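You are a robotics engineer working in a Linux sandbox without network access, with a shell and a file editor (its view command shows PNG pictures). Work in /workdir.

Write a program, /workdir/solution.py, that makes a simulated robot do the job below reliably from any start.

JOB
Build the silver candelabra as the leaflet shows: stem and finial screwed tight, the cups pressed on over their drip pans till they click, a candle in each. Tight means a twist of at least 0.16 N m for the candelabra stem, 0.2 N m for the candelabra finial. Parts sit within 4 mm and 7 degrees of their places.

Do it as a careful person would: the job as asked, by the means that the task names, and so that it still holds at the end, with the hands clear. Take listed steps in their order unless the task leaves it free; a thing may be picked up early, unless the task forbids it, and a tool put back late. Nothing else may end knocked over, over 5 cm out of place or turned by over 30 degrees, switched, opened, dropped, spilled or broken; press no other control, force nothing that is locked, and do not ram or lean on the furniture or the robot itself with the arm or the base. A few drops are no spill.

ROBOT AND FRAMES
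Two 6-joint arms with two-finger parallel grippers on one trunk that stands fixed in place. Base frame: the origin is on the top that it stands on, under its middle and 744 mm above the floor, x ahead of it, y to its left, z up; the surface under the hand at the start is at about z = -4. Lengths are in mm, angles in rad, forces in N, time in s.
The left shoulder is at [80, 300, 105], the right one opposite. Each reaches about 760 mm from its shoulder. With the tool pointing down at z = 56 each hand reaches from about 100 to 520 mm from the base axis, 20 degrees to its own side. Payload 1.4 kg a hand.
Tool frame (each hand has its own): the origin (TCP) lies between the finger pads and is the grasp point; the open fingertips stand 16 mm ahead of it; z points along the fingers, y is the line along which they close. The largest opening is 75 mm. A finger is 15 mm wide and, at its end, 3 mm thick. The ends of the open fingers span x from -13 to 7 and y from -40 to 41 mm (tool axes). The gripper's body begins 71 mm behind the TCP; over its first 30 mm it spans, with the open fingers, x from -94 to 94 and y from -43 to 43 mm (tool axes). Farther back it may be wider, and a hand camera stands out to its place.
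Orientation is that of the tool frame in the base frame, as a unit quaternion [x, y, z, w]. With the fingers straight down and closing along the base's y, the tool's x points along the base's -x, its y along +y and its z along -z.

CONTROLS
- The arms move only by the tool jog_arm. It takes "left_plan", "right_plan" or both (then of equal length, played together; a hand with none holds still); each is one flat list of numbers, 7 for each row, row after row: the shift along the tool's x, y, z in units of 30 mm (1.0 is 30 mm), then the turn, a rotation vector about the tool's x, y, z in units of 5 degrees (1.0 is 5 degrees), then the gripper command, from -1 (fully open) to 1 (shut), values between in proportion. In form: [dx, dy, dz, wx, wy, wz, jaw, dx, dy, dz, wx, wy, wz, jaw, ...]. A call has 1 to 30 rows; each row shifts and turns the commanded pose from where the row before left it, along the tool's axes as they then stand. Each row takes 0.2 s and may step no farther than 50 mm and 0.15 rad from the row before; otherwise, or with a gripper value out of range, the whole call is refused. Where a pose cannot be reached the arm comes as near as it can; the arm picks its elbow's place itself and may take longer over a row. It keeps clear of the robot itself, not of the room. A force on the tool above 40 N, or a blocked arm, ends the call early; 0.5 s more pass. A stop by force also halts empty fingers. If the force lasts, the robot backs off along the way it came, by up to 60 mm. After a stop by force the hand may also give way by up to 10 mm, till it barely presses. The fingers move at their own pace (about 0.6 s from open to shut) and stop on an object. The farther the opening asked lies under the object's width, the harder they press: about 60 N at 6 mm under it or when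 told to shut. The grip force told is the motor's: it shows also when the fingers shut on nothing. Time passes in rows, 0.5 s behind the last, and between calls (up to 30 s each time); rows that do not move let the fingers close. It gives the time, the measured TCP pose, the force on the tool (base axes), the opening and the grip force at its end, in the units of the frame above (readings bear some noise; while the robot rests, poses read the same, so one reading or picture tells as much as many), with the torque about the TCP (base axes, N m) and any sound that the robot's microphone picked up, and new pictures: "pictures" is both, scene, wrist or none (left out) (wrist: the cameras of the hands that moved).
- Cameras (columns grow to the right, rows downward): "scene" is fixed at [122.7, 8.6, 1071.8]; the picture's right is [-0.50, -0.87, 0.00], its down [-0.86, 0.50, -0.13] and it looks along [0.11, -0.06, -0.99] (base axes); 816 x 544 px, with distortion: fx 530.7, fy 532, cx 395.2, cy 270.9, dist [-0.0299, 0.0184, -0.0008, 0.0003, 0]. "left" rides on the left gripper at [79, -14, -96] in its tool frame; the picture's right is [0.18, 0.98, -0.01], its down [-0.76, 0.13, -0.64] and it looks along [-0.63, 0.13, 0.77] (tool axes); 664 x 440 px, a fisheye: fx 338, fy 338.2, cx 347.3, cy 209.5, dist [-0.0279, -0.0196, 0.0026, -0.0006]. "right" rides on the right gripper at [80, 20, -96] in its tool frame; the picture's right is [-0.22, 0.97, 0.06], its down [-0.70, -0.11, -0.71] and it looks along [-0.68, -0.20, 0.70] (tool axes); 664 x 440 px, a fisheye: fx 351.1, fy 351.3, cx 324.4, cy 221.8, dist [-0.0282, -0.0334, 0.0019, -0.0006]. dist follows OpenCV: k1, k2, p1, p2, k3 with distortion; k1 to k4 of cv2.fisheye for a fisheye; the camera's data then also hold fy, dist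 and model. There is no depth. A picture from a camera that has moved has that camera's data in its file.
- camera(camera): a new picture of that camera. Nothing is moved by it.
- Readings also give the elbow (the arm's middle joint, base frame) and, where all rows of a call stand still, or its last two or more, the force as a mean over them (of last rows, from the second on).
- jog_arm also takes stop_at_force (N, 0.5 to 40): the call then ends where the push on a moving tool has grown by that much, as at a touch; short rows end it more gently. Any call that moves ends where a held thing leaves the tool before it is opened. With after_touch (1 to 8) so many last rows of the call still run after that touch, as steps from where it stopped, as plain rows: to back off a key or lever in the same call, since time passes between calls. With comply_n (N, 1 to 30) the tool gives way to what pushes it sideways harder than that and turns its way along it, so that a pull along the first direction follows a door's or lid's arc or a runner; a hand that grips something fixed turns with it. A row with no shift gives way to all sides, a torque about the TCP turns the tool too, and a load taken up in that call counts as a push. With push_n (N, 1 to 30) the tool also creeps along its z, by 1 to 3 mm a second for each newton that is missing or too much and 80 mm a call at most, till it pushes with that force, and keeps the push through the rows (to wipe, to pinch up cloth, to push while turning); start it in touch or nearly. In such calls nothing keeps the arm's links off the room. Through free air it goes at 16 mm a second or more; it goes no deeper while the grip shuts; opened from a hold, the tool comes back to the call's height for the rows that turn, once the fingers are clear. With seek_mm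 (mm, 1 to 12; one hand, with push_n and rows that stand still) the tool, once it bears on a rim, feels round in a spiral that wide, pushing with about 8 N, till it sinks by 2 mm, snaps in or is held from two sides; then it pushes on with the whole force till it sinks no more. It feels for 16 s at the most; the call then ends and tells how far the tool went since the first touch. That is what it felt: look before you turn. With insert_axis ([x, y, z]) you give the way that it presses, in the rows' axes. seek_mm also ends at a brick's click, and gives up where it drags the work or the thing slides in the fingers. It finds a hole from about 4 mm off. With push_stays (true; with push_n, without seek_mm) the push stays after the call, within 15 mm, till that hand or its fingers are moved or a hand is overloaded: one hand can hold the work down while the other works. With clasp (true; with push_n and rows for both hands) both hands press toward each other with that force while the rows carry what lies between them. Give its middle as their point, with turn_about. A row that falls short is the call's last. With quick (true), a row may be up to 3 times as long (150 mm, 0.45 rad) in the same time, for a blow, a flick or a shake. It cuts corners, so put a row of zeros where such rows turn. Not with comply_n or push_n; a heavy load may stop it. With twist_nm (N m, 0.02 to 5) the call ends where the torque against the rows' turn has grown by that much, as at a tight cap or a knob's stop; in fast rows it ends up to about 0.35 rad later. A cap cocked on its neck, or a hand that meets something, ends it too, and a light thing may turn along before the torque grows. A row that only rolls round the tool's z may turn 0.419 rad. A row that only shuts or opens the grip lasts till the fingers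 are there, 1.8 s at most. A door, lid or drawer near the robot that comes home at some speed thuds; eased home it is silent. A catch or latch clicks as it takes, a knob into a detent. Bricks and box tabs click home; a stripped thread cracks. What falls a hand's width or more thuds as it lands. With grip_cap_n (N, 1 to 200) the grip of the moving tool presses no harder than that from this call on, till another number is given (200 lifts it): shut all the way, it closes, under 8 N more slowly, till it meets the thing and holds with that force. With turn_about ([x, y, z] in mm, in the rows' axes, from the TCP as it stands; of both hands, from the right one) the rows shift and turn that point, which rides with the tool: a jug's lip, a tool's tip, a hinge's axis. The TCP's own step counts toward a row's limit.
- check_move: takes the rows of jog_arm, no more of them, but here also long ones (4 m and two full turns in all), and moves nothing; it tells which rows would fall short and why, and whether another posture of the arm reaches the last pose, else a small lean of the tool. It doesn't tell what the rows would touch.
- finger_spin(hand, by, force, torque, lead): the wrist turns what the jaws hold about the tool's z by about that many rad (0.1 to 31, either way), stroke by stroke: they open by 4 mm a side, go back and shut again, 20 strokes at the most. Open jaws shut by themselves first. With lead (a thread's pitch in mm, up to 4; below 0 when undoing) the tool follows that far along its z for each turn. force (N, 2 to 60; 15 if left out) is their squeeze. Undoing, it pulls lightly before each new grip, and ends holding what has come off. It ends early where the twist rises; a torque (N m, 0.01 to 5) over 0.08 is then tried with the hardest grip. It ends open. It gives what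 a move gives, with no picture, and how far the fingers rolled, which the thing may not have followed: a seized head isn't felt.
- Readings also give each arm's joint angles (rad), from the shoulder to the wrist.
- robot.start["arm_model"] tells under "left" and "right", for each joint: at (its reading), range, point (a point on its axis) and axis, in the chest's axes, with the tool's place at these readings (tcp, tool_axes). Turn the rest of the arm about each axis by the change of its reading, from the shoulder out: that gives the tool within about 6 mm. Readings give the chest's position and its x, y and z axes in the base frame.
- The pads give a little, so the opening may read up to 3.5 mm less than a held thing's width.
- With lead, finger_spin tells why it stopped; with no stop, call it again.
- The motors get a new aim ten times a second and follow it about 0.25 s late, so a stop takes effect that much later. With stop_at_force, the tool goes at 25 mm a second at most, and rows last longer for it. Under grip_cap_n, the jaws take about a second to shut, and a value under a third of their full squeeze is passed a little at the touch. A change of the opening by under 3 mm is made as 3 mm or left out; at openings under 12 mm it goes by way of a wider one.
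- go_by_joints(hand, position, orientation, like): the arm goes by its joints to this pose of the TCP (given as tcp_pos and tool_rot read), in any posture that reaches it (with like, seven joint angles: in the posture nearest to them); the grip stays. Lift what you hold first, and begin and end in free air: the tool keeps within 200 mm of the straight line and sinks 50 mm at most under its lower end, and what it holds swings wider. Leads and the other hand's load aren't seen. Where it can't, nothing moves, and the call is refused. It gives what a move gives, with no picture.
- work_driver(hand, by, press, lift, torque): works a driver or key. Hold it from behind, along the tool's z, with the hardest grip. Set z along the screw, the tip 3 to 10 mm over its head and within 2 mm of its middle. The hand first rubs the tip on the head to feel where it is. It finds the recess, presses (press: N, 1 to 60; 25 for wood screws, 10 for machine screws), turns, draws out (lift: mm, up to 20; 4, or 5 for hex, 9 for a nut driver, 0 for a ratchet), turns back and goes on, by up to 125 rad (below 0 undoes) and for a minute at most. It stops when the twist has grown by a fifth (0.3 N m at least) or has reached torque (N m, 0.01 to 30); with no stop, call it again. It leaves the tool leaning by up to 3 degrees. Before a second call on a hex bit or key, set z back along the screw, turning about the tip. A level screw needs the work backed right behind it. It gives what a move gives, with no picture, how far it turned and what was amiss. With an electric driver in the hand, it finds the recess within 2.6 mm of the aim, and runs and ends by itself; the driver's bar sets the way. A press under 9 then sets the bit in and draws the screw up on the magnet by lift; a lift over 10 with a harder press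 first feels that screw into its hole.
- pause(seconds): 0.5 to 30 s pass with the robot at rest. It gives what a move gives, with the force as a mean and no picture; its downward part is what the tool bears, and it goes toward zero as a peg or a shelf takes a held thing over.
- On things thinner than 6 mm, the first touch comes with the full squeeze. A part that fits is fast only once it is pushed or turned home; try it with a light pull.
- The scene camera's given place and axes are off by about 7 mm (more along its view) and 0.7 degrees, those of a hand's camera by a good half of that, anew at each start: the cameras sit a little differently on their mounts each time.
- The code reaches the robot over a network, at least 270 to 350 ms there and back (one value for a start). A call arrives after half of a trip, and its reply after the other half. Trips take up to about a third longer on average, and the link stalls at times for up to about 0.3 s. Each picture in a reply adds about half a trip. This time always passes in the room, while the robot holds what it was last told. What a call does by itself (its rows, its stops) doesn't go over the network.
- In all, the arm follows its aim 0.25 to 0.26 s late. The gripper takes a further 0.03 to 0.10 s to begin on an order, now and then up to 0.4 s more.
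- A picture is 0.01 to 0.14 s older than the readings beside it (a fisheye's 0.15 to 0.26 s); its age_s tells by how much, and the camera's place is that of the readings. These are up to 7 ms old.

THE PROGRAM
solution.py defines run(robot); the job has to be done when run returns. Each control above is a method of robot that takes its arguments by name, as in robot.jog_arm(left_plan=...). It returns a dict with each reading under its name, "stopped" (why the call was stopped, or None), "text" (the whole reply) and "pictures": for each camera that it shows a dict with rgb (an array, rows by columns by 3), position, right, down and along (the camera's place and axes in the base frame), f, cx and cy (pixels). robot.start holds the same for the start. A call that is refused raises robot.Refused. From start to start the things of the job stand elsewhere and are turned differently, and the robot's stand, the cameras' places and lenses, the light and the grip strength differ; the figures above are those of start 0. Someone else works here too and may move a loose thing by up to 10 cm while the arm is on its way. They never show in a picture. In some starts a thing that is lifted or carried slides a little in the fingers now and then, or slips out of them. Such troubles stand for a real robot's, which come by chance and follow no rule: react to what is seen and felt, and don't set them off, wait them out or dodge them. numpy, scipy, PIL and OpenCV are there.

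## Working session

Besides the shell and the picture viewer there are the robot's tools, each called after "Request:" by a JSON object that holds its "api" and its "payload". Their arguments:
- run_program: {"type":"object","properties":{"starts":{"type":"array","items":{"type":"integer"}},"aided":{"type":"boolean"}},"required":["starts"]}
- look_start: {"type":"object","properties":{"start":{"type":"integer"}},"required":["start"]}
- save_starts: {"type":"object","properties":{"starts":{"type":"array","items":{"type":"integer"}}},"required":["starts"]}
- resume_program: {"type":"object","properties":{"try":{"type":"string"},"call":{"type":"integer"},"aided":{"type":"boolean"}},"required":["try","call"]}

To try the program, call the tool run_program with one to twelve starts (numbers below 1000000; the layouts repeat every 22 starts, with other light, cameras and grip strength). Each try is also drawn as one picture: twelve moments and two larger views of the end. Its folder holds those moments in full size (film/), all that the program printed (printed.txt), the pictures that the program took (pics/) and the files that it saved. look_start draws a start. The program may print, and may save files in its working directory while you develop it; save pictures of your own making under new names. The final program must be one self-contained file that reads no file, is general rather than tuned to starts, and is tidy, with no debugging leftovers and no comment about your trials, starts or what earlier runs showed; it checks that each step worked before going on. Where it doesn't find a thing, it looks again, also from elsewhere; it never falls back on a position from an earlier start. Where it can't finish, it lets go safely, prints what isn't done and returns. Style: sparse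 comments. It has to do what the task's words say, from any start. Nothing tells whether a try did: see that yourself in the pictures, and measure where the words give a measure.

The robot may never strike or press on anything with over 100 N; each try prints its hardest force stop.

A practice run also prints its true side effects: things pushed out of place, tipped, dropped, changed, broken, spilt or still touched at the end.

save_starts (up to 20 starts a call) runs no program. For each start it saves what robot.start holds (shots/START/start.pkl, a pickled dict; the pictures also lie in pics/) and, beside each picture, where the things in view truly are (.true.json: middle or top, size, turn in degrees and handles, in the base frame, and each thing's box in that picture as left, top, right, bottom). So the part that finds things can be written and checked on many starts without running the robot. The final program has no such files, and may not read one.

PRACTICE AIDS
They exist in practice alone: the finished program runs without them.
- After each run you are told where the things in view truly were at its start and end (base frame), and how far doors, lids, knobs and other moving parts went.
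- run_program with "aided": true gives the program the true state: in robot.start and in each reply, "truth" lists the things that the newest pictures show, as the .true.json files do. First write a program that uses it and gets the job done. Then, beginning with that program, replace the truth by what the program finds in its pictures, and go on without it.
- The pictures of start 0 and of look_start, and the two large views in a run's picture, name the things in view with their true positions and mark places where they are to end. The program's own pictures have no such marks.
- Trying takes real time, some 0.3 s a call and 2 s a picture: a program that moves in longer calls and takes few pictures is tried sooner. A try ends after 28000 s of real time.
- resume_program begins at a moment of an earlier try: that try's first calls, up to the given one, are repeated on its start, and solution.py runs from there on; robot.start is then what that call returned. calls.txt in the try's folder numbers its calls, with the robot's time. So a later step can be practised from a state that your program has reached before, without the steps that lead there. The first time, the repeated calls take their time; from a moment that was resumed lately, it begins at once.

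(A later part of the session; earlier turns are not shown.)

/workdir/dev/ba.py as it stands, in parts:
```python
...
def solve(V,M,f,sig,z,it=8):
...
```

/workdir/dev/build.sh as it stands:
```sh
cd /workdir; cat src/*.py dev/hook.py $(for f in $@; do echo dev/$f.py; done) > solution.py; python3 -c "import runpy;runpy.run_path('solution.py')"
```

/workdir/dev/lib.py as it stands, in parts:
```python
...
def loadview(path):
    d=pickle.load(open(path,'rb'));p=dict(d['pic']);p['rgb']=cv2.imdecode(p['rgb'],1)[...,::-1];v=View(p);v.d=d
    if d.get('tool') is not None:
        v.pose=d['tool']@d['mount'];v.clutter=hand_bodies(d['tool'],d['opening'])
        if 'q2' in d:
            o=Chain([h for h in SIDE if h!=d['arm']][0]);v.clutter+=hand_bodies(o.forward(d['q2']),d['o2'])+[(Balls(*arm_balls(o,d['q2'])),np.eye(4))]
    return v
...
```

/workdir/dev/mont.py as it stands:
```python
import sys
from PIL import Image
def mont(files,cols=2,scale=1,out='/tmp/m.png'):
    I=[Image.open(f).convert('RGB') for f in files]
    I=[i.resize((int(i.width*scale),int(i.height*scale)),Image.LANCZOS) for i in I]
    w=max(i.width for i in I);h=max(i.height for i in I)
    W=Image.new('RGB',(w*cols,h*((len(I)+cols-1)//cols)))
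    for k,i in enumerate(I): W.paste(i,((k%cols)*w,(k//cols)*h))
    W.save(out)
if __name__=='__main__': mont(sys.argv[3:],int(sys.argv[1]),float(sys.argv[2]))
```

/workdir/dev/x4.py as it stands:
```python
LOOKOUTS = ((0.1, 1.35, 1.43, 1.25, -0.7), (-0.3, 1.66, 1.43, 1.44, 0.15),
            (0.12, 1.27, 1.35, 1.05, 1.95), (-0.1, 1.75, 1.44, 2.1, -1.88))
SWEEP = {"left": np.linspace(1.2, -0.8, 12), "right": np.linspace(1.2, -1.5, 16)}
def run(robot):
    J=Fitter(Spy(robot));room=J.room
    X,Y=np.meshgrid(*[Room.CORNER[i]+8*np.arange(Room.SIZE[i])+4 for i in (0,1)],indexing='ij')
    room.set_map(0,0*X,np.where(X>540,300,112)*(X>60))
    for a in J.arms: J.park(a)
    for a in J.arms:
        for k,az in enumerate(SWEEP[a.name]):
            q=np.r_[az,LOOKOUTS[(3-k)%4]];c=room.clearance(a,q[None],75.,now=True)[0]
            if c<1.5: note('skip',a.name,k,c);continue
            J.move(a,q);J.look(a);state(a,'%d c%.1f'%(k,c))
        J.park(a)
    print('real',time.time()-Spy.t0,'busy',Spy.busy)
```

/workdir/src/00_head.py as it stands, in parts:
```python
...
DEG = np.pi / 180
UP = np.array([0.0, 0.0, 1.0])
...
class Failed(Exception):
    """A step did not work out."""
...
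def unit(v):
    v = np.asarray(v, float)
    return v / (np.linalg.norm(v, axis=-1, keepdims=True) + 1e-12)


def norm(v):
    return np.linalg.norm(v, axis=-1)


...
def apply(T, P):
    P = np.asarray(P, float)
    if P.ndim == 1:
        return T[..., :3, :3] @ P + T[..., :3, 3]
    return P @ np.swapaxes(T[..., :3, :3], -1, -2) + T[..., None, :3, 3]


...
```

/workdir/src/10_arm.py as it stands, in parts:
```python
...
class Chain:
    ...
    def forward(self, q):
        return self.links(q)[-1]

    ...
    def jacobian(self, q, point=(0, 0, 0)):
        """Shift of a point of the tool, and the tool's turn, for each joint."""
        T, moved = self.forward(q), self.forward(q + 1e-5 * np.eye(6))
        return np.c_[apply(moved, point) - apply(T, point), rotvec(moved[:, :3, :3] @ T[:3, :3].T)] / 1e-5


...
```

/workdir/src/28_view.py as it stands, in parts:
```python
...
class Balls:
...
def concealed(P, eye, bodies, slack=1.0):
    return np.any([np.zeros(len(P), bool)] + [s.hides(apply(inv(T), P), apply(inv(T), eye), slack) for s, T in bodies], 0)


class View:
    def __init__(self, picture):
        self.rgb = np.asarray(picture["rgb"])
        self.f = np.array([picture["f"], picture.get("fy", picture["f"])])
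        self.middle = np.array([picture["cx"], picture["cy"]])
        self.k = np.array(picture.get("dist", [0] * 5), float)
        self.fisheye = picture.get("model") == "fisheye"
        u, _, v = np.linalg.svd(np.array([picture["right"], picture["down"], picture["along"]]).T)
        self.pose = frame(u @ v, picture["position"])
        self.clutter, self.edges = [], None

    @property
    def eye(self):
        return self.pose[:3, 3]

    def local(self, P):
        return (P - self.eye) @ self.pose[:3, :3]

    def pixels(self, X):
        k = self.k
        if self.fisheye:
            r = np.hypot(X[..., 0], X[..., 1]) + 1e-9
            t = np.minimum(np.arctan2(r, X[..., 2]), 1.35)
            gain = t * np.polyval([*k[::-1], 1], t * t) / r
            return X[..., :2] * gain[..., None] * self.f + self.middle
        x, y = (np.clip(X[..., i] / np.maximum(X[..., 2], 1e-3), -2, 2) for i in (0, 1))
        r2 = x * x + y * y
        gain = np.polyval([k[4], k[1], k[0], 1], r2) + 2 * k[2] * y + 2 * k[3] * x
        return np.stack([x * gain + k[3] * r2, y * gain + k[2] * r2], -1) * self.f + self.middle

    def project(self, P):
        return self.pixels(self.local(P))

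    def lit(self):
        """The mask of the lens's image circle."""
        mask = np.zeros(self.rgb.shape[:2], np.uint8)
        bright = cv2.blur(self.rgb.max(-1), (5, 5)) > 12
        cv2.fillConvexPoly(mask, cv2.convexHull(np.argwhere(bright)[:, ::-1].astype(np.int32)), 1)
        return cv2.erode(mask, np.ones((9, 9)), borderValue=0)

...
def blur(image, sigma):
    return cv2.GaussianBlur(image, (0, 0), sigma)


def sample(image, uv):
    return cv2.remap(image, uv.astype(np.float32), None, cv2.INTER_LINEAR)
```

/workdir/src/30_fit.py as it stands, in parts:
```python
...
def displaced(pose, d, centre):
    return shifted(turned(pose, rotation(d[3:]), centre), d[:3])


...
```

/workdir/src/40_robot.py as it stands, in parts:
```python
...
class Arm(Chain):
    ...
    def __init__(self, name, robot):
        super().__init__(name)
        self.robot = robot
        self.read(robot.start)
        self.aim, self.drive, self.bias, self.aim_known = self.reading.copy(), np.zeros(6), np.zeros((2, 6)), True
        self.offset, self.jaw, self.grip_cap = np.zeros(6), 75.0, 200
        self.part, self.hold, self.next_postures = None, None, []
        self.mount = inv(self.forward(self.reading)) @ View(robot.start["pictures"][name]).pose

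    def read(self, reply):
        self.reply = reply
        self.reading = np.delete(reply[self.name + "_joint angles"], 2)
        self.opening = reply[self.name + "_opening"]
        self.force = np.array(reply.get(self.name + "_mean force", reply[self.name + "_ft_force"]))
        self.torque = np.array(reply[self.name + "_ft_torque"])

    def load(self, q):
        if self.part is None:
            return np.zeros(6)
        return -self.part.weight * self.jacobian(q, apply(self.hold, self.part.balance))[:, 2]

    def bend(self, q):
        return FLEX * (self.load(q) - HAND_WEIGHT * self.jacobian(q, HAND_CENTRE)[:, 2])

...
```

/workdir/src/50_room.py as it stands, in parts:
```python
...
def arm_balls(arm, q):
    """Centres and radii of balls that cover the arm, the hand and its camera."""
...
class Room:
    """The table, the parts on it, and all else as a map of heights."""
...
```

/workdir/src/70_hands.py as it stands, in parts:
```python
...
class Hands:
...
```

```bash
cd /workdir; for s in 0 1 2 3 4 5 6 7 8 9 10 11; do echo -n "$s:$(stat -c %y runs/023_start$s/v0008.pkl | cut -c12-19)-$(stat -c %y runs/023_start$s/log.txt | cut -c12-19) "; done; echo; cat runs/023_*/log.txt | grep -E "!!|skip|settle" | cut -c1-150| head; du -sh runs/023_start0 runs; df -h /workdir | tail -1; python3 dev/mont.py 5 .5 $(ls runs/023_start5/pics/*right.png | tail -15)
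```

```text
0:08:54:08-08:57:00 1:08:54:28-08:57:26 2:08:54:09-08:57:00 3:08:54:28-08:57:27 4:08:54:08-08:57:04 5:08:54:08-08:57:04 6:08:54:27-08:57:26 7:08:54:47-08:57:47 8:08:54:47-08:57:40 9:08:54:46-08:57:38 10:08:54:47-08:57:45 11:08:54:28-08:57:23 
33M	runs/023_start0
804M	runs
/dev/vda        252G  2.6G   79G   4% /
```

View /tmp/m.png

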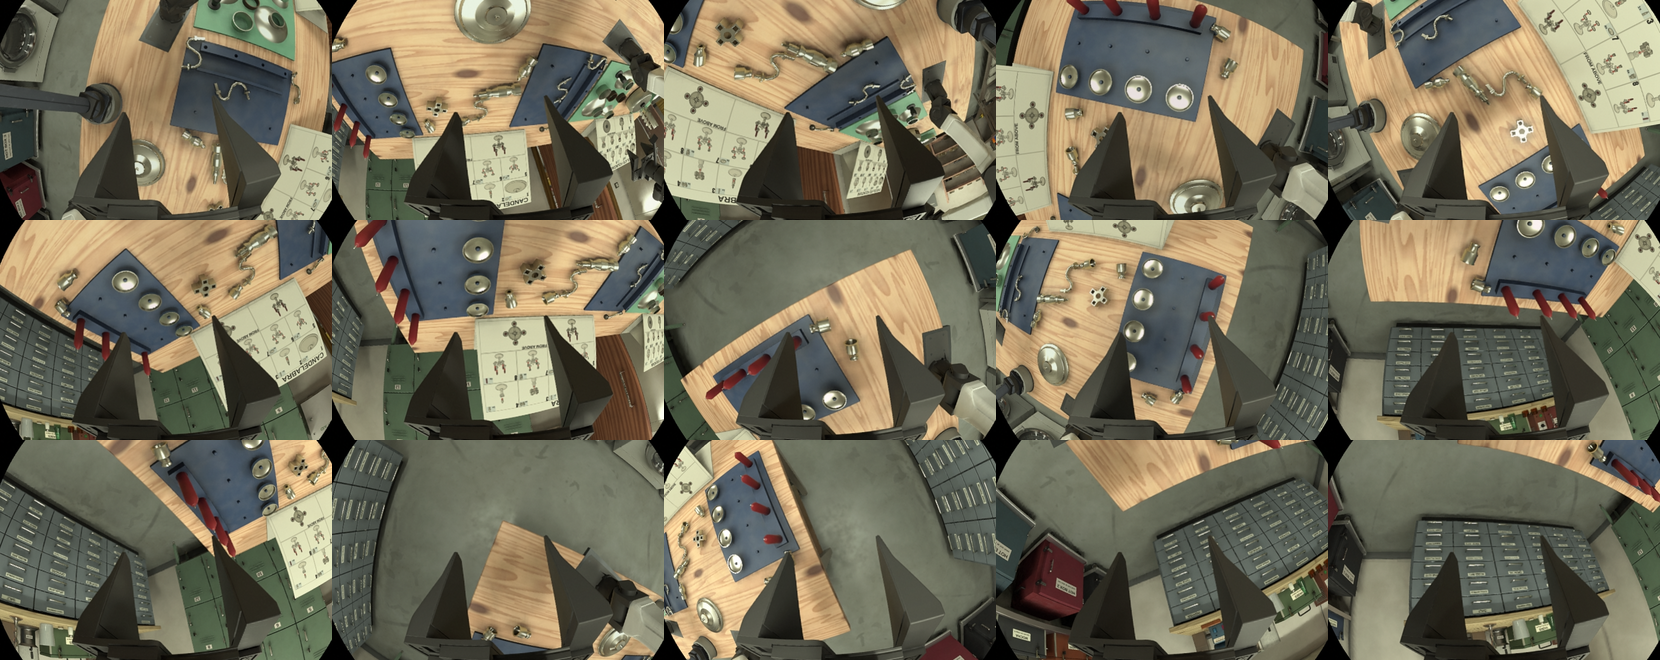

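```bash
cd /workdir && sed -i 's/    for a in J.arms: J.park(a)/    for a in J.arms: a.jaw=14.;J.park(a)/' dev/x4.py && sh dev/build.sh x4; python3 dev/mock.py
```

```text
real 1.2036316394805908 busy 0.023433446884155273
mock ok
```

Request:
{"api": "run_program", "payload": {"starts": [12,13,14,15,16,17,18,19,20,21], "aided": true}}

```text
start 12: the program ran to its end; ended at 219 s after 101 calls; force stops 0; side effects: none; picture: runs/024_start12/film.png
truly, at the start (base frame, mm): candelabra foot middle [358.0, -257.0, 15.0], turned 29.0 degrees; candelabra hub middle [380.0, -75.0, 10.0], turned -75.0 degrees; candelabra arm middle [203.0, 191.0, 3.0], turned 179.0 degrees; drip pan middle [296.0, -445.0, 13.0], turned 82.0 degrees; red candle middle [313.0, -597.0, 46.0], turned 33.0 degrees; candelabra arm middle [249.0, -93.0, 5.0], turned -163.0 degrees; drip pan middle [376.0, -437.0, 13.0], turned 150.0 degrees; red candle middle [392.0, -588.0, 46.0], turned 76.0 degrees; candelabra arm middle [293.0, -42.0, 10.0], turned 159.0 degrees; drip pan middle [455.0, -428.0, 13.0], turned 74.0 degrees; red candle middle [472.0, -579.0, 46.0], turned 111.0 degrees; candelabra arm middle [321.0, 50.0, 9.0], turned 114.0 degrees; drip pan middle [535.0, -419.0, 13.0], turned 149.0 degrees; red candle middle [551.0, -570.0, 46.0], turned 80.0 degrees; candelabra stem middle [383.0, 30.0, 15.0], turned 115.0 degrees; candelabra finial middle [110.0, 41.0, 5.0], turned -154.0 degrees
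truly, at the end (base frame, mm): candelabra foot middle [358.0, -257.0, 15.0], turned 29.0 degrees; candelabra hub middle [380.0, -75.0, 10.0], turned -75.0 degrees; candelabra arm middle [203.0, 191.0, 3.0], turned 179.0 degrees; drip pan middle [296.0, -445.0, 13.0], turned 82.0 degrees; red candle middle [313.0, -597.0, 46.0], turned 33.0 degrees; candelabra arm middle [249.0, -93.0, 5.0], turned -163.0 degrees; drip pan middle [376.0, -437.0, 13.0], turned 150.0 degrees; red candle middle [392.0, -588.0, 46.0], turned 76.0 degrees; candelabra arm middle [293.0, -42.0, 10.0], turned 159.0 degrees; drip pan middle [455.0, -428.0, 13.0], turned 74.0 degrees; red candle middle [472.0, -579.0, 46.0], turned 111.0 degrees; candelabra arm middle [321.0, 50.0, 9.0], turned 114.0 degrees; drip pan middle [535.0, -419.0, 13.0], turned 149.0 degrees; red candle middle [551.0, -570.0, 46.0], turned 80.0 degrees; candelabra stem middle [383.0, 30.0, 15.0], turned 115.0 degrees; candelabra finial middle [110.0, 41.0, 5.0], turned -154.0 degrees
real 205.28287625312805 busy 203.84113764762878

start 13: the program ran to its end; ended at 221 s after 101 calls; force stops 0; side effects: none; picture: runs/024_start13/film.png
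truly, at the start (base frame, mm): candelabra foot middle [391.0, -292.0, 14.0], turned 92.0 degrees; candelabra hub middle [233.0, -159.0, 2.0], turned -17.0 degrees; candelabra arm middle [176.0, -91.0, -1.0], turned 143.0 degrees; drip pan middle [260.0, -431.0, 12.0], turned 95.0 degrees; red candle middle [236.0, -579.0, 46.0], turned -158.0 degrees; candelabra arm middle [560.0, 109.0, -1.0], turned 130.0 degrees; drip pan middle [340.0, -428.0, 12.0], turned -88.0 degrees; red candle middle [345.0, -580.0, 46.0], turned -134.0 degrees; candelabra arm middle [417.0, -103.0, -1.0], turned 167.0 degrees; drip pan middle [420.0, -426.0, 12.0], turned -108.0 degrees; red candle middle [425.0, -578.0, 46.0], turned -26.0 degrees; candelabra arm middle [334.0, 57.0, 11.0], turned -123.0 degrees; drip pan middle [500.0, -423.0, 12.0], turned 71.0 degrees; red candle middle [505.0, -575.0, 46.0], turned 130.0 degrees; candelabra stem middle [509.0, -182.0, 5.0], turned -146.0 degrees; candelabra finial middle [167.0, -258.0, 4.0], turned -100.0 degrees
truly, at the end (base frame, mm): candelabra foot middle [391.0, -292.0, 14.0], turned 92.0 degrees; candelabra hub middle [233.0, -159.0, 2.0], turned -17.0 degrees; candelabra arm middle [176.0, -91.0, -1.0], turned 143.0 degrees; drip pan middle [260.0, -431.0, 12.0], turned 95.0 degrees; red candle middle [236.0, -579.0, 46.0], turned -158.0 degrees; candelabra arm middle [560.0, 109.0, -1.0], turned 130.0 degrees; drip pan middle [340.0, -428.0, 12.0], turned -88.0 degrees; red candle middle [345.0, -580.0, 46.0], turned -134.0 degrees; candelabra arm middle [417.0, -103.0, -1.0], turned 167.0 degrees; drip pan middle [420.0, -426.0, 12.0], turned -108.0 degrees; red candle middle [425.0, -578.0, 46.0], turned -26.0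 degrees; candelabra arm middle [334.0, 57.0, 11.0], turned -123.0 degrees; drip pan middle [500.0, -423.0, 12.0], turned 71.0 degrees; red candle middle [505.0, -575.0, 46.0], turned 130.0 degrees; candelabra stem middle [509.0, -182.0, 5.0], turned -146.0 degrees; candelabra finial middle [167.0, -258.0, 4.0], turned -100.0 degrees
real 207.69359683990479 busy 206.33606433868408

start 14: the program ran to its end; ended at 226 s after 101 calls; force stops 0; side effects: none; picture: runs/024_start14/film.png
truly, at the start (base frame, mm): candelabra foot middle [368.0, 77.0, 19.0], turned -101.0 degrees; candelabra hub middle [589.0, 394.0, 6.0], turned 46.0 degrees; candelabra arm middle [277.0, 271.0, 9.0], turned 91.0 degrees; drip pan middle [217.0, -57.0, 17.0], turned 28.0 degrees; red candle middle [186.0, -206.0, 50.0], turned -71.0 degrees; candelabra arm middle [163.0, 291.0, 4.0], turned -69.0 degrees; drip pan middle [295.0, -73.0, 17.0], turned 135.0 degrees; red candle middle [264.0, -222.0, 50.0], turned 106.0 degrees; candelabra arm middle [183.0, 516.0, 4.0], turned -145.0 degrees; drip pan middle [373.0, -89.0, 17.0], turned -112.0 degrees; red candle middle [355.0, -211.0, 50.0], turned -47.0 degrees; candelabra arm middle [400.0, 355.0, 12.0], turned -145.0 degrees; drip pan middle [452.0, -105.0, 17.0], turned -122.0 degrees; red candle middle [421.0, -254.0, 50.0], turned -14.0 degrees; candelabra stem middle [342.0, 221.0, 11.0], turned 149.0 degrees; candelabra finial middle [291.0, 194.0, 9.0], turned -38.0 degrees
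truly, at the end (base frame, mm): candelabra foot middle [368.0, 77.0, 19.0], turned -101.0 degrees; candelabra hub middle [589.0, 394.0, 6.0], turned 46.0 degrees; candelabra arm middle [277.0, 271.0, 9.0], turned 91.0 degrees; drip pan middle [217.0, -57.0, 17.0], turned 28.0 degrees; red candle middle [186.0, -206.0, 50.0], turned -71.0 degrees; candelabra arm middle [163.0, 291.0, 4.0], turned -69.0 degrees; drip pan middle [295.0, -73.0, 17.0], turned 135.0 degrees; red candle middle [264.0, -222.0, 50.0], turned 106.0 degrees; candelabra arm middle [183.0, 516.0, 4.0], turned -145.0 degrees; drip pan middle [373.0, -89.0, 17.0], turned -112.0 degrees; red candle middle [355.0, -211.0, 50.0], turned -47.0 degrees; candelabra arm middle [400.0, 355.0, 12.0], turned -145.0 degrees; drip pan middle [452.0, -105.0, 17.0], turned -122.0 degrees; red candle middle [421.0, -254.0, 50.0], turned -14.0 degrees; candelabra stem middle [342.0, 221.0, 11.0], turned 149.0 degrees; candelabra finial middle [291.0, 194.0, 9.0], turned -38.0 degrees
real 209.2744324207306 busy 207.8917899131775

start 15: the program ran to its end; ended at 218 s after 101 calls; force stops 0; side effects: none; picture: runs/024_start15/film.png
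truly, at the start (base frame, mm): candelabra foot middle [368.0, -191.0, 16.0], turned 140.0 degrees; candelabra hub middle [402.0, -33.0, 7.0], turned 164.0 degrees; candelabra arm middle [235.0, 160.0, 12.0], turned -179.0 degrees; drip pan middle [252.0, -373.0, 14.0], turned -154.0 degrees; red candle middle [261.0, -524.0, 47.0], turned 39.0 degrees; candelabra arm middle [212.0, 21.0, 8.0], turned 107.0 degrees; drip pan middle [331.0, -368.0, 14.0], turned -71.0 degrees; red candle middle [341.0, -520.0, 47.0], turned -55.0 degrees; candelabra arm middle [439.0, 167.0, 11.0], turned -166.0 degrees; drip pan middle [411.0, -363.0, 14.0], turned 77.0 degrees; red candle middle [421.0, -515.0, 47.0], turned 122.0 degrees; candelabra arm middle [435.0, 207.0, 32.0], turned 6.0 degrees; drip pan middle [491.0, -358.0, 14.0], turned -155.0 degrees; red candle middle [496.0, -482.0, 47.0], turned 102.0 degrees; candelabra stem middle [88.0, 89.0, 7.0], turned -174.0 degrees; candelabra finial middle [561.0, 121.0, 6.0], turned 57.0 degrees
truly, at the end (base frame, mm): candelabra foot middle [368.0, -191.0, 16.0], turned 140.0 degrees; candelabra hub middle [402.0, -33.0, 7.0], turned 164.0 degrees; candelabra arm middle [235.0, 160.0, 12.0], turned -179.0 degrees; drip pan middle [252.0, -373.0, 14.0], turned -154.0 degrees; red candle middle [261.0, -524.0, 47.0], turned 39.0 degrees; candelabra arm middle [212.0, 21.0, 8.0], turned 107.0 degrees; drip pan middle [331.0, -368.0, 14.0], turned -71.0 degrees; red candle middle [341.0, -520.0, 47.0], turned -55.0 degrees; candelabra arm middle [439.0, 167.0, 11.0], turned -166.0 degrees; drip pan middle [411.0, -363.0, 14.0], turned 77.0 degrees; red candle middle [421.0, -515.0, 47.0], turned 122.0 degrees; candelabra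 arm middle [435.0, 207.0, 32.0], turned 6.0 degrees; drip pan middle [491.0, -358.0, 14.0], turned -155.0 degrees; red candle middle [496.0, -482.0, 47.0], turned 102.0 degrees; candelabra stem middle [88.0, 89.0, 7.0], turned -174.0 degrees; candelabra finial middle [561.0, 121.0, 6.0], turned 57.0 degrees
real 198.7962908744812 busy 197.3161165714264

start 16: the program ran to its end; ended at 224 s after 101 calls; force stops 0; side effects: none; picture: runs/024_start16/film.png
truly, at the start (base frame, mm): candelabra foot middle [359.0, -339.0, 15.0], turned -63.0 degrees; candelabra hub middle [315.0, -124.0, 10.0], turned 63.0 degrees; candelabra arm middle [150.0, -180.0, 0.0], turned -94.0 degrees; drip pan middle [152.0, -456.0, 13.0], turned 73.0 degrees; red candle middle [138.0, -607.0, 46.0], turned 46.0 degrees; candelabra arm middle [113.0, -45.0, 0.0], turned -37.0 degrees; drip pan middle [231.0, -463.0, 13.0], turned -128.0 degrees; red candle middle [218.0, -614.0, 46.0], turned -167.0 degrees; candelabra arm middle [488.0, -126.0, 8.0], turned 156.0 degrees; drip pan middle [311.0, -470.0, 13.0], turned 106.0 degrees; red candle middle [298.0, -621.0, 46.0], turned -4.0 degrees; candelabra arm middle [432.0, -246.0, 0.0], turned -28.0 degrees; drip pan middle [391.0, -477.0, 13.0], turned -5.0 degrees; red candle middle [371.0, -600.0, 46.0], turned -116.0 degrees; candelabra stem middle [238.0, -235.0, 6.0], turned -167.0 degrees; candelabra finial middle [324.0, -31.0, 13.0], turned -95.0 degrees
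truly, at the end (base frame, mm): candelabra foot middle [359.0, -339.0, 15.0], turned -63.0 degrees; candelabra hub middle [315.0, -124.0, 10.0], turned 63.0 degrees; candelabra arm middle [150.0, -180.0, 0.0], turned -94.0 degrees; drip pan middle [152.0, -456.0, 13.0], turned 73.0 degrees; red candle middle [138.0, -607.0, 46.0], turned 46.0 degrees; candelabra arm middle [113.0, -45.0, 0.0], turned -37.0 degrees; drip pan middle [231.0, -463.0, 13.0], turned -128.0 degrees; red candle middle [218.0, -614.0, 46.0], turned -167.0 degrees; candelabra arm middle [488.0, -126.0, 8.0], turned 156.0 degrees; drip pan middle [311.0, -470.0, 13.0], turned 106.0 degrees; red candle middle [298.0, -621.0, 46.0], turned -4.0 degrees; candelabra arm middle [432.0, -246.0, 0.0], turned -28.0 degrees; drip pan middle [391.0, -477.0, 13.0], turned -5.0 degrees; red candle middle [371.0, -600.0, 46.0], turned -116.0 degrees; candelabra stem middle [238.0, -235.0, 6.0], turned -167.0 degrees; candelabra finial middle [324.0, -31.0, 13.0], turned -95.0 degrees
real 207.52427172660828 busy 206.12194848060608

start 17: the program ran to its end; ended at 226 s after 101 calls; force stops 0; side effects: none; picture: runs/024_start17/film.png
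truly, at the start (base frame, mm): candelabra foot middle [323.0, -294.0, 20.0], turned -149.0 degrees; candelabra hub middle [487.0, -45.0, 15.0], turned 77.0 degrees; candelabra arm middle [332.0, 22.0, 13.0], turned -172.0 degrees; drip pan middle [274.0, -451.0, 18.0], turned 94.0 degrees; red candle middle [317.0, -597.0, 51.0], turned -117.0 degrees; candelabra arm middle [347.0, -120.0, 5.0], turned -121.0 degrees; drip pan middle [351.0, -429.0, 18.0], turned -86.0 degrees; red candle middle [394.0, -574.0, 51.0], turned 28.0 degrees; candelabra arm middle [180.0, 70.0, 10.0], turned 17.0 degrees; drip pan middle [428.0, -406.0, 18.0], turned -74.0 degrees; red candle middle [471.0, -552.0, 51.0], turned 19.0 degrees; candelabra arm middle [461.0, -133.0, 5.0], turned -179.0 degrees; drip pan middle [504.0, -383.0, 18.0], turned -147.0 degrees; red candle middle [547.0, -529.0, 51.0], turned 173.0 degrees; candelabra stem middle [452.0, 24.0, 18.0], turned 146.0 degrees; candelabra finial middle [181.0, -58.0, 11.0], turned 138.0 degrees
truly, at the end (base frame, mm): candelabra foot middle [323.0, -294.0, 20.0], turned -149.0 degrees; candelabra hub middle [487.0, -45.0, 15.0], turned 77.0 degrees; candelabra arm middle [332.0, 22.0, 13.0], turned -172.0 degrees; drip pan middle [274.0, -451.0, 18.0], turned 94.0 degrees; red candle middle [317.0, -597.0, 51.0], turned -117.0 degrees; candelabra arm middle [347.0, -120.0, 5.0], turned -121.0 degrees; drip pan middle [351.0, -429.0, 18.0], turned -86.0 degrees; red candle middle [394.0, -574.0, 51.0], turned 28.0 degrees; candelabra arm middle [180.0, 70.0, 10.0], turned 17.0 degrees; drip pan middle [428.0, -406.0, 18.0], turned -74.0 degrees; red candle middle [471.0, -552.0, 51.0], turned 19.0 degrees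; candelabra arm middle [461.0, -133.0, 5.0], turned -179.0 degrees; drip pan middle [504.0, -383.0, 18.0], turned -147.0 degrees; red candle middle [547.0, -529.0, 51.0], turned 173.0 degrees; candelabra stem middle [452.0, 24.0, 18.0], turned 146.0 degrees; candelabra finial middle [181.0, -58.0, 11.0], turned 138.0 degrees
real 206.541246175766 busy 205.1723666191101

start 18: the program ran to its end; ended at 227 s after 101 calls; force stops 0; side effects: none; picture: runs/024_start18/film.png
truly, at the start (base frame, mm): candelabra foot middle [271.0, -206.0, 22.0], turned -157.0 degrees; candelabra hub middle [432.0, -155.0, 9.0], turned -103.0 degrees; candelabra arm middle [169.0, -32.0, 11.0], turned -132.0 degrees; drip pan middle [259.0, -470.0, 20.0], turned 148.0 degrees; red candle middle [292.0, -619.0, 53.0], turned -52.0 degrees; candelabra arm middle [327.0, 50.0, 19.0], turned -75.0 degrees; drip pan middle [337.0, -453.0, 20.0], turned 52.0 degrees; red candle middle [370.0, -601.0, 53.0], turned 57.0 degrees; candelabra arm middle [458.0, 104.0, 35.0], turned -87.0 degrees; drip pan middle [416.0, -436.0, 20.0], turned -22.0 degrees; red candle middle [448.0, -584.0, 53.0], turned 166.0 degrees; candelabra arm middle [411.0, -52.0, 15.0], turned 154.0 degrees; drip pan middle [494.0, -418.0, 20.0], turned -125.0 degrees; red candle middle [526.0, -567.0, 53.0], turned 130.0 degrees; candelabra stem middle [295.0, -70.0, 20.0], turned 97.0 degrees; candelabra finial middle [528.0, 93.0, 12.0], turned 65.0 degrees
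truly, at the end (base frame, mm): candelabra foot middle [271.0, -206.0, 22.0], turned -157.0 degrees; candelabra hub middle [432.0, -155.0, 9.0], turned -103.0 degrees; candelabra arm middle [169.0, -32.0, 11.0], turned -132.0 degrees; drip pan middle [259.0, -470.0, 20.0], turned 148.0 degrees; red candle middle [292.0, -619.0, 53.0], turned -52.0 degrees; candelabra arm middle [327.0, 50.0, 19.0], turned -75.0 degrees; drip pan middle [337.0, -453.0, 20.0], turned 52.0 degrees; red candle middle [370.0, -601.0, 53.0], turned 57.0 degrees; candelabra arm middle [458.0, 104.0, 35.0], turned -87.0 degrees; drip pan middle [416.0, -436.0, 20.0], turned -22.0 degrees; red candle middle [448.0, -584.0, 53.0], turned 166.0 degrees; candelabra arm middle [411.0, -52.0, 15.0], turned 154.0 degrees; drip pan middle [494.0, -418.0, 20.0], turned -125.0 degrees; red candle middle [526.0, -567.0, 53.0], turned 130.0 degrees; candelabra stem middle [295.0, -70.0, 20.0], turned 97.0 degrees; candelabra finial middle [528.0, 93.0, 12.0], turned 65.0 degrees
real 212.44074606895447 busy 210.95599269866943

start 19: the program ran to its end; ended at 221 s after 101 calls; force stops 0; side effects: none; picture: runs/024_start19/film.png
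truly, at the start (base frame, mm): candelabra foot middle [345.0, -202.0, 16.0], turned 124.0 degrees; candelabra hub middle [281.0, 221.0, 11.0], turned 166.0 degrees; candelabra arm middle [122.0, 20.0, 1.0], turned -16.0 degrees; drip pan middle [155.0, -426.0, 14.0], turned -164.0 degrees; red candle middle [142.0, -578.0, 47.0], turned 27.0 degrees; candelabra arm middle [243.0, 43.0, 9.0], turned 177.0 degrees; drip pan middle [235.0, -433.0, 14.0], turned -118.0 degrees; red candle middle [222.0, -584.0, 47.0], turned 77.0 degrees; candelabra arm middle [465.0, -17.0, 11.0], turned -87.0 degrees; drip pan middle [315.0, -440.0, 14.0], turned -153.0 degrees; red candle middle [302.0, -591.0, 47.0], turned 20.0 degrees; candelabra arm middle [216.0, -86.0, 4.0], turned -105.0 degrees; drip pan middle [394.0, -447.0, 14.0], turned 88.0 degrees; red candle middle [381.0, -598.0, 47.0], turned 114.0 degrees; candelabra stem middle [526.0, 81.0, 14.0], turned 20.0 degrees; candelabra finial middle [490.0, 150.0, 5.0], turned 79.0 degrees
truly, at the end (base frame, mm): candelabra foot middle [345.0, -202.0, 16.0], turned 124.0 degrees; candelabra hub middle [281.0, 221.0, 11.0], turned 166.0 degrees; candelabra arm middle [122.0, 20.0, 1.0], turned -16.0 degrees; red candle middle [142.0, -578.0, 47.0], turned 27.0 degrees; candelabra arm middle [243.0, 43.0, 9.0], turned 177.0 degrees; drip pan middle [235.0, -433.0, 14.0], turned -118.0 degrees; red candle middle [222.0, -584.0, 47.0], turned 77.0 degrees; candelabra arm middle [465.0, -17.0, 11.0], turned -87.0 degrees; drip pan middle [315.0, -440.0, 14.0], turned -153.0 degrees; red candle middle [302.0, -591.0, 47.0], turned 20.0 degrees; candelabra arm middle [216.0, -86.0, 4.0], turned -105.0 degrees; drip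 pan middle [394.0, -447.0, 14.0], turned 88.0 degrees; red candle middle [381.0, -598.0, 47.0], turned 114.0 degrees; candelabra stem middle [526.0, 81.0, 14.0], turned 20.0 degrees; candelabra finial middle [490.0, 150.0, 5.0], turned 79.0 degrees; candle cup middle [8.0, -567.0, 6.0], turned -115.0 degrees
real 208.31471943855286 busy 206.91886186599731

start 20: the program ran to its end; ended at 217 s after 101 calls; force stops 0; side effects: none; picture: runs/024_start20/film.png
truly, at the start (base frame, mm): candelabra foot middle [259.0, -392.0, 15.0], turned -93.0 degrees; candelabra hub middle [163.0, -239.0, 2.0], turned 27.0 degrees; candelabra arm middle [554.0, -644.0, 11.0], turned -166.0 degrees; drip pan middle [497.0, -143.0, 13.0], turned 104.0 degrees; red candle middle [461.0, 5.0, 46.0], turned 109.0 degrees; candelabra arm middle [548.0, -276.0, 0.0], turned 102.0 degrees; drip pan middle [419.0, -162.0, 13.0], turned 75.0 degrees; red candle middle [383.0, -14.0, 46.0], turned 59.0 degrees; candelabra arm middle [569.0, -35.0, 0.0], turned 90.0 degrees; drip pan middle [342.0, -181.0, 13.0], turned -36.0 degrees; red candle middle [306.0, -33.0, 46.0], turned 63.0 degrees; candelabra arm middle [675.0, -641.0, 7.0], turned -15.0 degrees; drip pan middle [264.0, -200.0, 13.0], turned -78.0 degrees; red candle middle [228.0, -52.0, 46.0], turned 64.0 degrees; candelabra stem middle [490.0, -343.0, 5.0], turned 161.0 degrees; candelabra finial middle [332.0, -507.0, 5.0], turned -153.0 degrees
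truly, at the end (base frame, mm): candelabra foot middle [259.0, -392.0, 15.0], turned -93.0 degrees; candelabra hub middle [163.0, -239.0, 2.0], turned 27.0 degrees; candelabra arm middle [554.0, -644.0, 11.0], turned -166.0 degrees; drip pan middle [497.0, -143.0, 13.0], turned 104.0 degrees; red candle middle [461.0, 5.0, 46.0], turned 109.0 degrees; candelabra arm middle [548.0, -276.0, 0.0], turned 102.0 degrees; drip pan middle [419.0, -162.0, 13.0], turned 75.0 degrees; red candle middle [383.0, -14.0, 46.0], turned 59.0 degrees; candelabra arm middle [569.0, -35.0, 0.0], turned 90.0 degrees; drip pan middle [342.0, -181.0, 13.0], turned -36.0 degrees; red candle middle [306.0, -33.0, 46.0], turned 63.0 degrees; candelabra arm middle [675.0, -641.0, 7.0], turned -15.0 degrees; drip pan middle [264.0, -200.0, 13.0], turned -78.0 degrees; red candle middle [228.0, -52.0, 46.0], turned 64.0 degrees; candelabra stem middle [490.0, -343.0, 5.0], turned 161.0 degrees; candelabra finial middle [332.0, -507.0, 5.0], turned -153.0 degrees
real 204.1326265335083 busy 202.63563632965088

start 21: the program ran to its end; ended at 226 s after 101 calls; force stops 0; side effects: none; picture: runs/024_start21/film.png
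truly, at the start (base frame, mm): candelabra foot middle [380.0, -223.0, 21.0], turned -176.0 degrees; candelabra hub middle [299.0, -28.0, 17.0], turned 71.0 degrees; candelabra arm middle [70.0, -116.0, 7.0], turned 79.0 degrees; drip pan middle [223.0, -481.0, 19.0], turned -56.0 degrees; red candle middle [256.0, -629.0, 53.0], turned 88.0 degrees; candelabra arm middle [479.0, 70.0, 9.0], turned 73.0 degrees; drip pan middle [301.0, -463.0, 19.0], turned 130.0 degrees; red candle middle [334.0, -612.0, 53.0], turned -28.0 degrees; candelabra arm middle [160.0, -32.0, 15.0], turned -37.0 degrees; drip pan middle [379.0, -446.0, 19.0], turned 12.0 degrees; red candle middle [412.0, -594.0, 53.0], turned -117.0 degrees; candelabra arm middle [314.0, 36.0, 18.0], turned -150.0 degrees; drip pan middle [457.0, -428.0, 19.0], turned -22.0 degrees; red candle middle [490.0, -577.0, 53.0], turned -89.0 degrees; candelabra stem middle [493.0, 7.0, 14.0], turned -62.0 degrees; candelabra finial middle [276.0, -372.0, 11.0], turned -176.0 degrees
truly, at the end (base frame, mm): candelabra foot middle [380.0, -223.0, 21.0], turned -176.0 degrees; candelabra hub middle [299.0, -28.0, 17.0], turned 71.0 degrees; candelabra arm middle [70.0, -116.0, 7.0], turned 79.0 degrees; drip pan middle [223.0, -481.0, 19.0], turned -56.0 degrees; red candle middle [256.0, -629.0, 53.0], turned 88.0 degrees; candelabra arm middle [479.0, 70.0, 9.0], turned 73.0 degrees; drip pan middle [301.0, -463.0, 19.0], turned 130.0 degrees; red candle middle [334.0, -612.0, 53.0], turned -28.0 degrees; candelabra arm middle [160.0, -32.0, 15.0], turned -37.0 degrees; drip pan middle [379.0, -446.0, 19.0], turned 12.0 degrees; red candle middle [412.0, -594.0, 53.0], turned -117.0 degrees; candelabra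 arm middle [314.0, 36.0, 18.0], turned -150.0 degrees; drip pan middle [457.0, -428.0, 19.0], turned -22.0 degrees; red candle middle [490.0, -577.0, 53.0], turned -89.0 degrees; candelabra stem middle [493.0, 7.0, 14.0], turned -62.0 degrees; candelabra finial middle [276.0, -372.0, 11.0], turned -176.0 degrees
real 209.9611690044403 busy 208.5372121334076
```

```bash
cd /workdir && export OMP_NUM_THREADS=1 && python3 - <<'E'
import re
p='src/28_view.py';s=open(p).read()
s=s.replace('''    def lit(self):''','''    def usable(self):
        """The mask of what the picture shows of the room, without the robot."""
        if self.mask is None:
            rows, cols = self.rgb.shape[:2]
            off = (np.stack(np.meshgrid(np.arange(1.5, cols, 4), np.arange(1.5, rows, 4)), -1) - self.middle) / self.f
            t = np.linspace(0, 1.35, 60)
            t = np.interp(norm(off), t * np.polyval([*self.k[::-1], 1], t * t), t)[..., None]
            rays = np.dstack([unit(off) * np.sin(t), np.cos(t)]).reshape(-1, 3)
            clear = ~concealed(apply(self.pose, 900 * rays), self.eye, self.clutter, 2).reshape(off.shape[:2])
            self.mask = cv2.resize(clear.astype(np.uint8), (cols, rows), interpolation=cv2.INTER_NEAREST) & self.lit()
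        return self.mask

    def lit(self):''')
s=s.replace('''        self.k = np.array(picture.get("dist", [0] * 5), float)
        self.fisheye = picture.get("model") == "fisheye"
''','''        self.k = np.array(picture["dist"], float)
''')
a=s.index('        k = self.k\n');b=s.index('    def project')
s=s[:a]+'''        r = np.hypot(X[..., 0], X[..., 1]) + 1e-9
        t = np.minimum(np.arctan2(r, X[..., 2]), 1.35)
        gain = t * np.polyval([*self.k[::-1], 1], t * t) / r
        return X[..., :2] * gain[..., None] * self.f + self.middle

'''+s[b:]
s=s.replace("self.clutter, self.edges = [], None","self.clutter, self.edges, self.mask = [], None, None")
s=s.replace('class View:\n','class View:\n    """A picture of a hand\'s camera."""\n\n')
open(p,'w').write(s)
E
cat > src/55_calibration.py <<'E'


# ---------------------------------------------------------------- calibration on the grain of the table

def table_grid(step, z):
    x, y = (np.arange(a + step / 2, a + n * Room.CELL, step) for a, n in zip(Room.CORNER, Room.SIZE))
    return np.stack(np.broadcast_arrays(x[:, None], y, z), -1)


def grain(view, scale, wood_only):
    """The picture's texture at that scale, and where it is valid."""
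    colour = np.log(blur(view.rgb.astype(np.float32), 1.5) + 8)
    mask = view.usable()
    if wood_only:
        mask = cv2.erode(mask & (colour[..., 0] - colour[..., 2] > 0.1) & (colour[..., 0] > 4.5), np.ones((5, 5)))
    mask = mask.astype(np.float32)
    shade = np.log(view.rgb @ np.float32([0, 0.5, 1]) + 12) * mask

    def smooth(image, sigma):
        return blur(image, sigma * scale) / (blur(mask, sigma * scale) + 1e-6)

    band = (smooth(shade, 0.8) - smooth(shade, 3.5)) * mask
    return np.dstack([band / np.sqrt(smooth(band * band, 3.5) + 1e-4), mask])


def slip(a, b, reach):
    """Where the middle of patch a lies in patch b, and how sharply in each direction."""
    match = cv2.matchTemplate(b, a[reach:-reach, reach:-reach], cv2.TM_CCORR_NORMED)
    _, top, _, (j, i) = cv2.minMaxLoc(match)
    if top < 0.55 or not (0 < i < 2 * reach and 0 < j < 2 * reach):
        return None
    c = match[i - 1:i + 2, j - 1:j + 2].astype(float)
    mixed = (c[0, 2] + c[2, 0] - c[2, 2] - c[0, 0]) / 4
    bend, axes = np.linalg.eigh([[2 * top - c[0, 1] - c[2, 1], mixed], [mixed, 2 * top - c[1, 0] - c[1, 2]]])
    fine = axes @ (axes.T @ [c[2, 1] - c[0, 1], c[1, 2] - c[1, 0]] / (2 * np.maximum(bend, 0.005)))
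    return np.clip(fine, -1, 1) + [i - reach, j - reach], (axes * np.sqrt(np.maximum(bend - 0.02, 0.001) * 2 / (1.05 - top))).T


def ties(views, table, scale, half, reach):
    """Pairs of rays from two views that meet the same spot of the table."""
    sites = table_grid(scale * 12 + 12, table).reshape(-1, 3)
    steps = np.arange(-half - reach, half + reach + 1) * scale
    window = np.stack(np.broadcast_arrays(steps[:, None], steps, 0), -1).reshape(-1, 3)
    seen = [[] for _ in sites]
    for n, view in enumerate(views):
        texture, rays = grain(view, scale, scale < 3), view.eye - sites
        good = np.nonzero((sample(texture, view.project(sites[None]))[0, :, 1] > 0.9) & (unit(rays)[:, 2] > 0.45))[0]
        if len(good):
            for k, patch in zip(good, sample(texture, view.project(sites[good, None] + window))):
                if patch[:, 1].mean() > 0.7:
                    seen[k].append((rays[k, 2] / norm(rays[k]) ** 2, n, patch[:, 0].reshape(len(steps), -1).copy()))
    found = []
    for site, patches in zip(sites, seen):
        patches.sort(key=lambda p: -p[0])
        for (_, m, a), (_, n, b) in zip(patches, patches[1:]):
            if (match := slip(a, b, reach)) is not None:
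                found.append(([m, n], [views[m].local(site), views[n].local(site + [*match[0] * scale, 0])], match[1] / scale))
    if len(found) < 100:
        raise Failed("the table shows too little texture")
    return [np.array(a) for a in zip(*found)]


def calibrate(arms, views):
    """Finds the joints' offsets and flex and the cameras' mounts. Returns the height of the table."""
    per_arm = np.r_[np.array([1, 1, 1, 2.5, 2.5, 2.5]) * DEG, [2.5] * 3, [0.3 * DEG] * 3, [0.5] * 6]
    per_view = np.array([0.1, 0.1, 0.1, 0.12, 0.2, 0.16]) * DEG
    sigma = np.r_[np.tile(per_arm, 2), 6, np.tile(per_view, len(views))]
    x, guess = np.zeros(len(sigma)), -4.0

    def place_views():
        rates = np.zeros((len(views), 6, len(x)))
        for n, (view, rate) in enumerate(zip(views, rates)):
            arm, k, own = view.arm, 18 * arms.index(view.arm), slice(37 + 6 * n, 43 + 6 * n)
            bend = arm.bend(view.joints)
            q = view.joints + x[k:k + 6] + x[k + 12:k + 18] * bend + x[own]
            mount, tool = displaced(arm.mount, x[k + 6:k + 12], arm.mount[:3, 3]), arm.forward(q)
            view.pose = tool @ mount
            rate[:, own] = J = arm.jacobian(q, mount[:3, 3]).T
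            rate[:, k:k + 18], rate[2, 36] = np.hstack([J, np.kron(np.eye(2), tool[:3, :3]), J * bend]), -1
        return rates.reshape(-1, len(x))

    rates = place_views()
    for scale, half, reach, limits in ((4, 10, 12, (20, 10, 5, 3, 2)), (2, 12, 5, (10, 5, 3, 2)), (1, 14, 3, (5, 3, 2, 2))):
        pairs, rays, sharpness = ties(views, guess + x[36], scale, half, reach)
        for limit in limits:
            poses = np.array([v.pose for v in views])[pairs]
            heights, d = poses[..., 2, 3:] - guess - x[36], (poses[..., :3, :3] @ rays[..., None])[..., 0]
            d *= -heights / d[..., 2:]
            gap = -np.diff((poses[..., :3, 3] + d)[..., :2], axis=1)
            moves = np.eye(3)[:2] + (d[..., :2] / heights)[..., None] * UP
            J = np.concatenate([moves, np.cross(d[..., None, :], moves)], -1) * np.array([1, -1])[:, None, None]
            J[..., 2] -= gap / (2 * heights)
            J, gap = sharpness[:, None] @ J, (sharpness @ gap.swapaxes(1, 2))[..., 0]
            weight = 1 / (1 + (norm(gap) / limit) ** 2)
            A = np.zeros((len(pairs), 2, len(views), 6), np.float32)
            A[np.arange(len(pairs))[:, None], :, pairs] = J * weight[:, None, None, None]
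            A = A.reshape(2 * len(pairs), -1).astype(float)
            x -= np.linalg.solve(rates.T @ (A.T @ A) @ rates + np.diag(sigma ** -2),
                                 rates.T @ (A.T @ (gap * weight[:, None]).ravel()) + x / sigma ** 2)
            rates = place_views()
        DEBUG.append((len(pairs), np.median(norm(gap)), x.copy()))
    for arm, own in zip(arms, x[:36].reshape(2, 18)):
        arm.offset, arm.flex = arm.offset + own[:6], arm.flex * (1 + own[12:])
        arm.mount = displaced(arm.mount, own[6:12], arm.mount[:3, 3])
    return guess + x[36]
DEBUG=[]
E
sed -i 's/return FLEX \* (self.load/return self.flex * (self.load/; s/self.offset, self.jaw, self.grip_cap = np.zeros(6), 75.0, 200/self.offset, self.flex, self.jaw, self.grip_cap = np.zeros(6), FLEX, 75.0, 200/' src/40_robot.py
cat >> dev/lib.py <<'E'
def survey(s):
    S=pickle.load(open(f'/workdir/shots/{s}/start.pkl','rb'))
    class Rb: start=S
    H=Hands(Rb());Vs=[];T={}
    for f in sorted(glob.glob(f'/workdir/runs/02[34]_start{s}/v*.pkl')):
        v=loadview(f);v.arm=[a for a in H.arms if a.name==v.d['arm']][0];v.joints=v.d['q'];Vs.append(v)
        b,r=arm_balls(v.arm,v.joints);v.clutter.append((Balls(b[:14],r[:14]),np.eye(4)))
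        for t in v.d['truth']: T[(t['name'],tuple(np.round(np.array(t['centre'])/1)))]=t
    return H,Vs,list(T.values())
def calibrated(s):
    H,Vs,T=survey(s);z,P,A=pickle.load(open(f'/workdir/dev/cal/{s}.pkl','rb'));H.room.table=z
    for v,p in zip(Vs,P): v.pose=p
    for a,d in zip(H.arms,A): a.offset,a.flex,a.mount=d
    return H,Vs,T
E
mkdir -p dev/cal; cat > dev/t1.py <<'E'
exec(open('/workdir/dev/lib.py').read())
for s in map(int,sys.argv[1:]):
    H,Vs,T=survey(s);t=time.time();DEBUG.clear();z=calibrate(H.arms,Vs);x=DEBUG[-1][2]
    tz=[t['foot_top_z'][0] for t in T if t['name'].endswith('foot')][0]
    print(s,'t%.0f'%(time.time()-t),'z %.1f true %.1f'%(z,tz),[(d[0],round(float(d[1]),2)) for d in DEBUG],x[37:].reshape(-1,6).std(0)/DEG)
    for k in (0,18): print('    ',x[k:k+6]/DEG,x[k+6:k+9].round(1),x[k+9:k+12]/DEG,x[[k+13,k+15,k+16]])
    pickle.dump((z,[v.pose for v in Vs],[(a.offset,a.flex,a.mount) for a in H.arms]),open(f'/workdir/dev/cal/{s}.pkl','wb'))
E
python3 dev/t1.py 0 16
```

```text
0 t5 z -1.9 true -4.0 [(1174, 0.81), (1227, 0.24), (2793, 0.2)] [0.06 0.07 0.07 0.07 0.24 0.13]
     [ 0.92  0.09 -0.8  -0.89  0.94  0.75] [ 2.8 -1.  -7.4] [-0.45 -0.34  0.01] [ 0.19  0.08 -0.03]
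     [-0.44  0.03 -0.49  0.66  0.57  2.48] [ 3.1 -0.2 -1.4] [-0.41  0.1   0.06] [ 0.39 -0.25 -0.31]
16 t6 z -10.9 true -9.0 [(1402, 0.95), (1353, 0.38), (2408, 0.28)] [0.07 0.08 0.08 0.12 0.28 0.14]
     [ 0.06  0.18 -0.38 -2.62 -0.82 -0.73] [-2.8 -1.4  1.9] [-0.18 -0.07  0.07] [ 0.37 -0.25  0.03]
     [ 0.45  0.53 -0.4  -2.82  1.51 -3.59] [ 7.8  3.9 -5.8] [ 0.42  0.12 -0.15] [ 0.25  0.02 -0.06]
```

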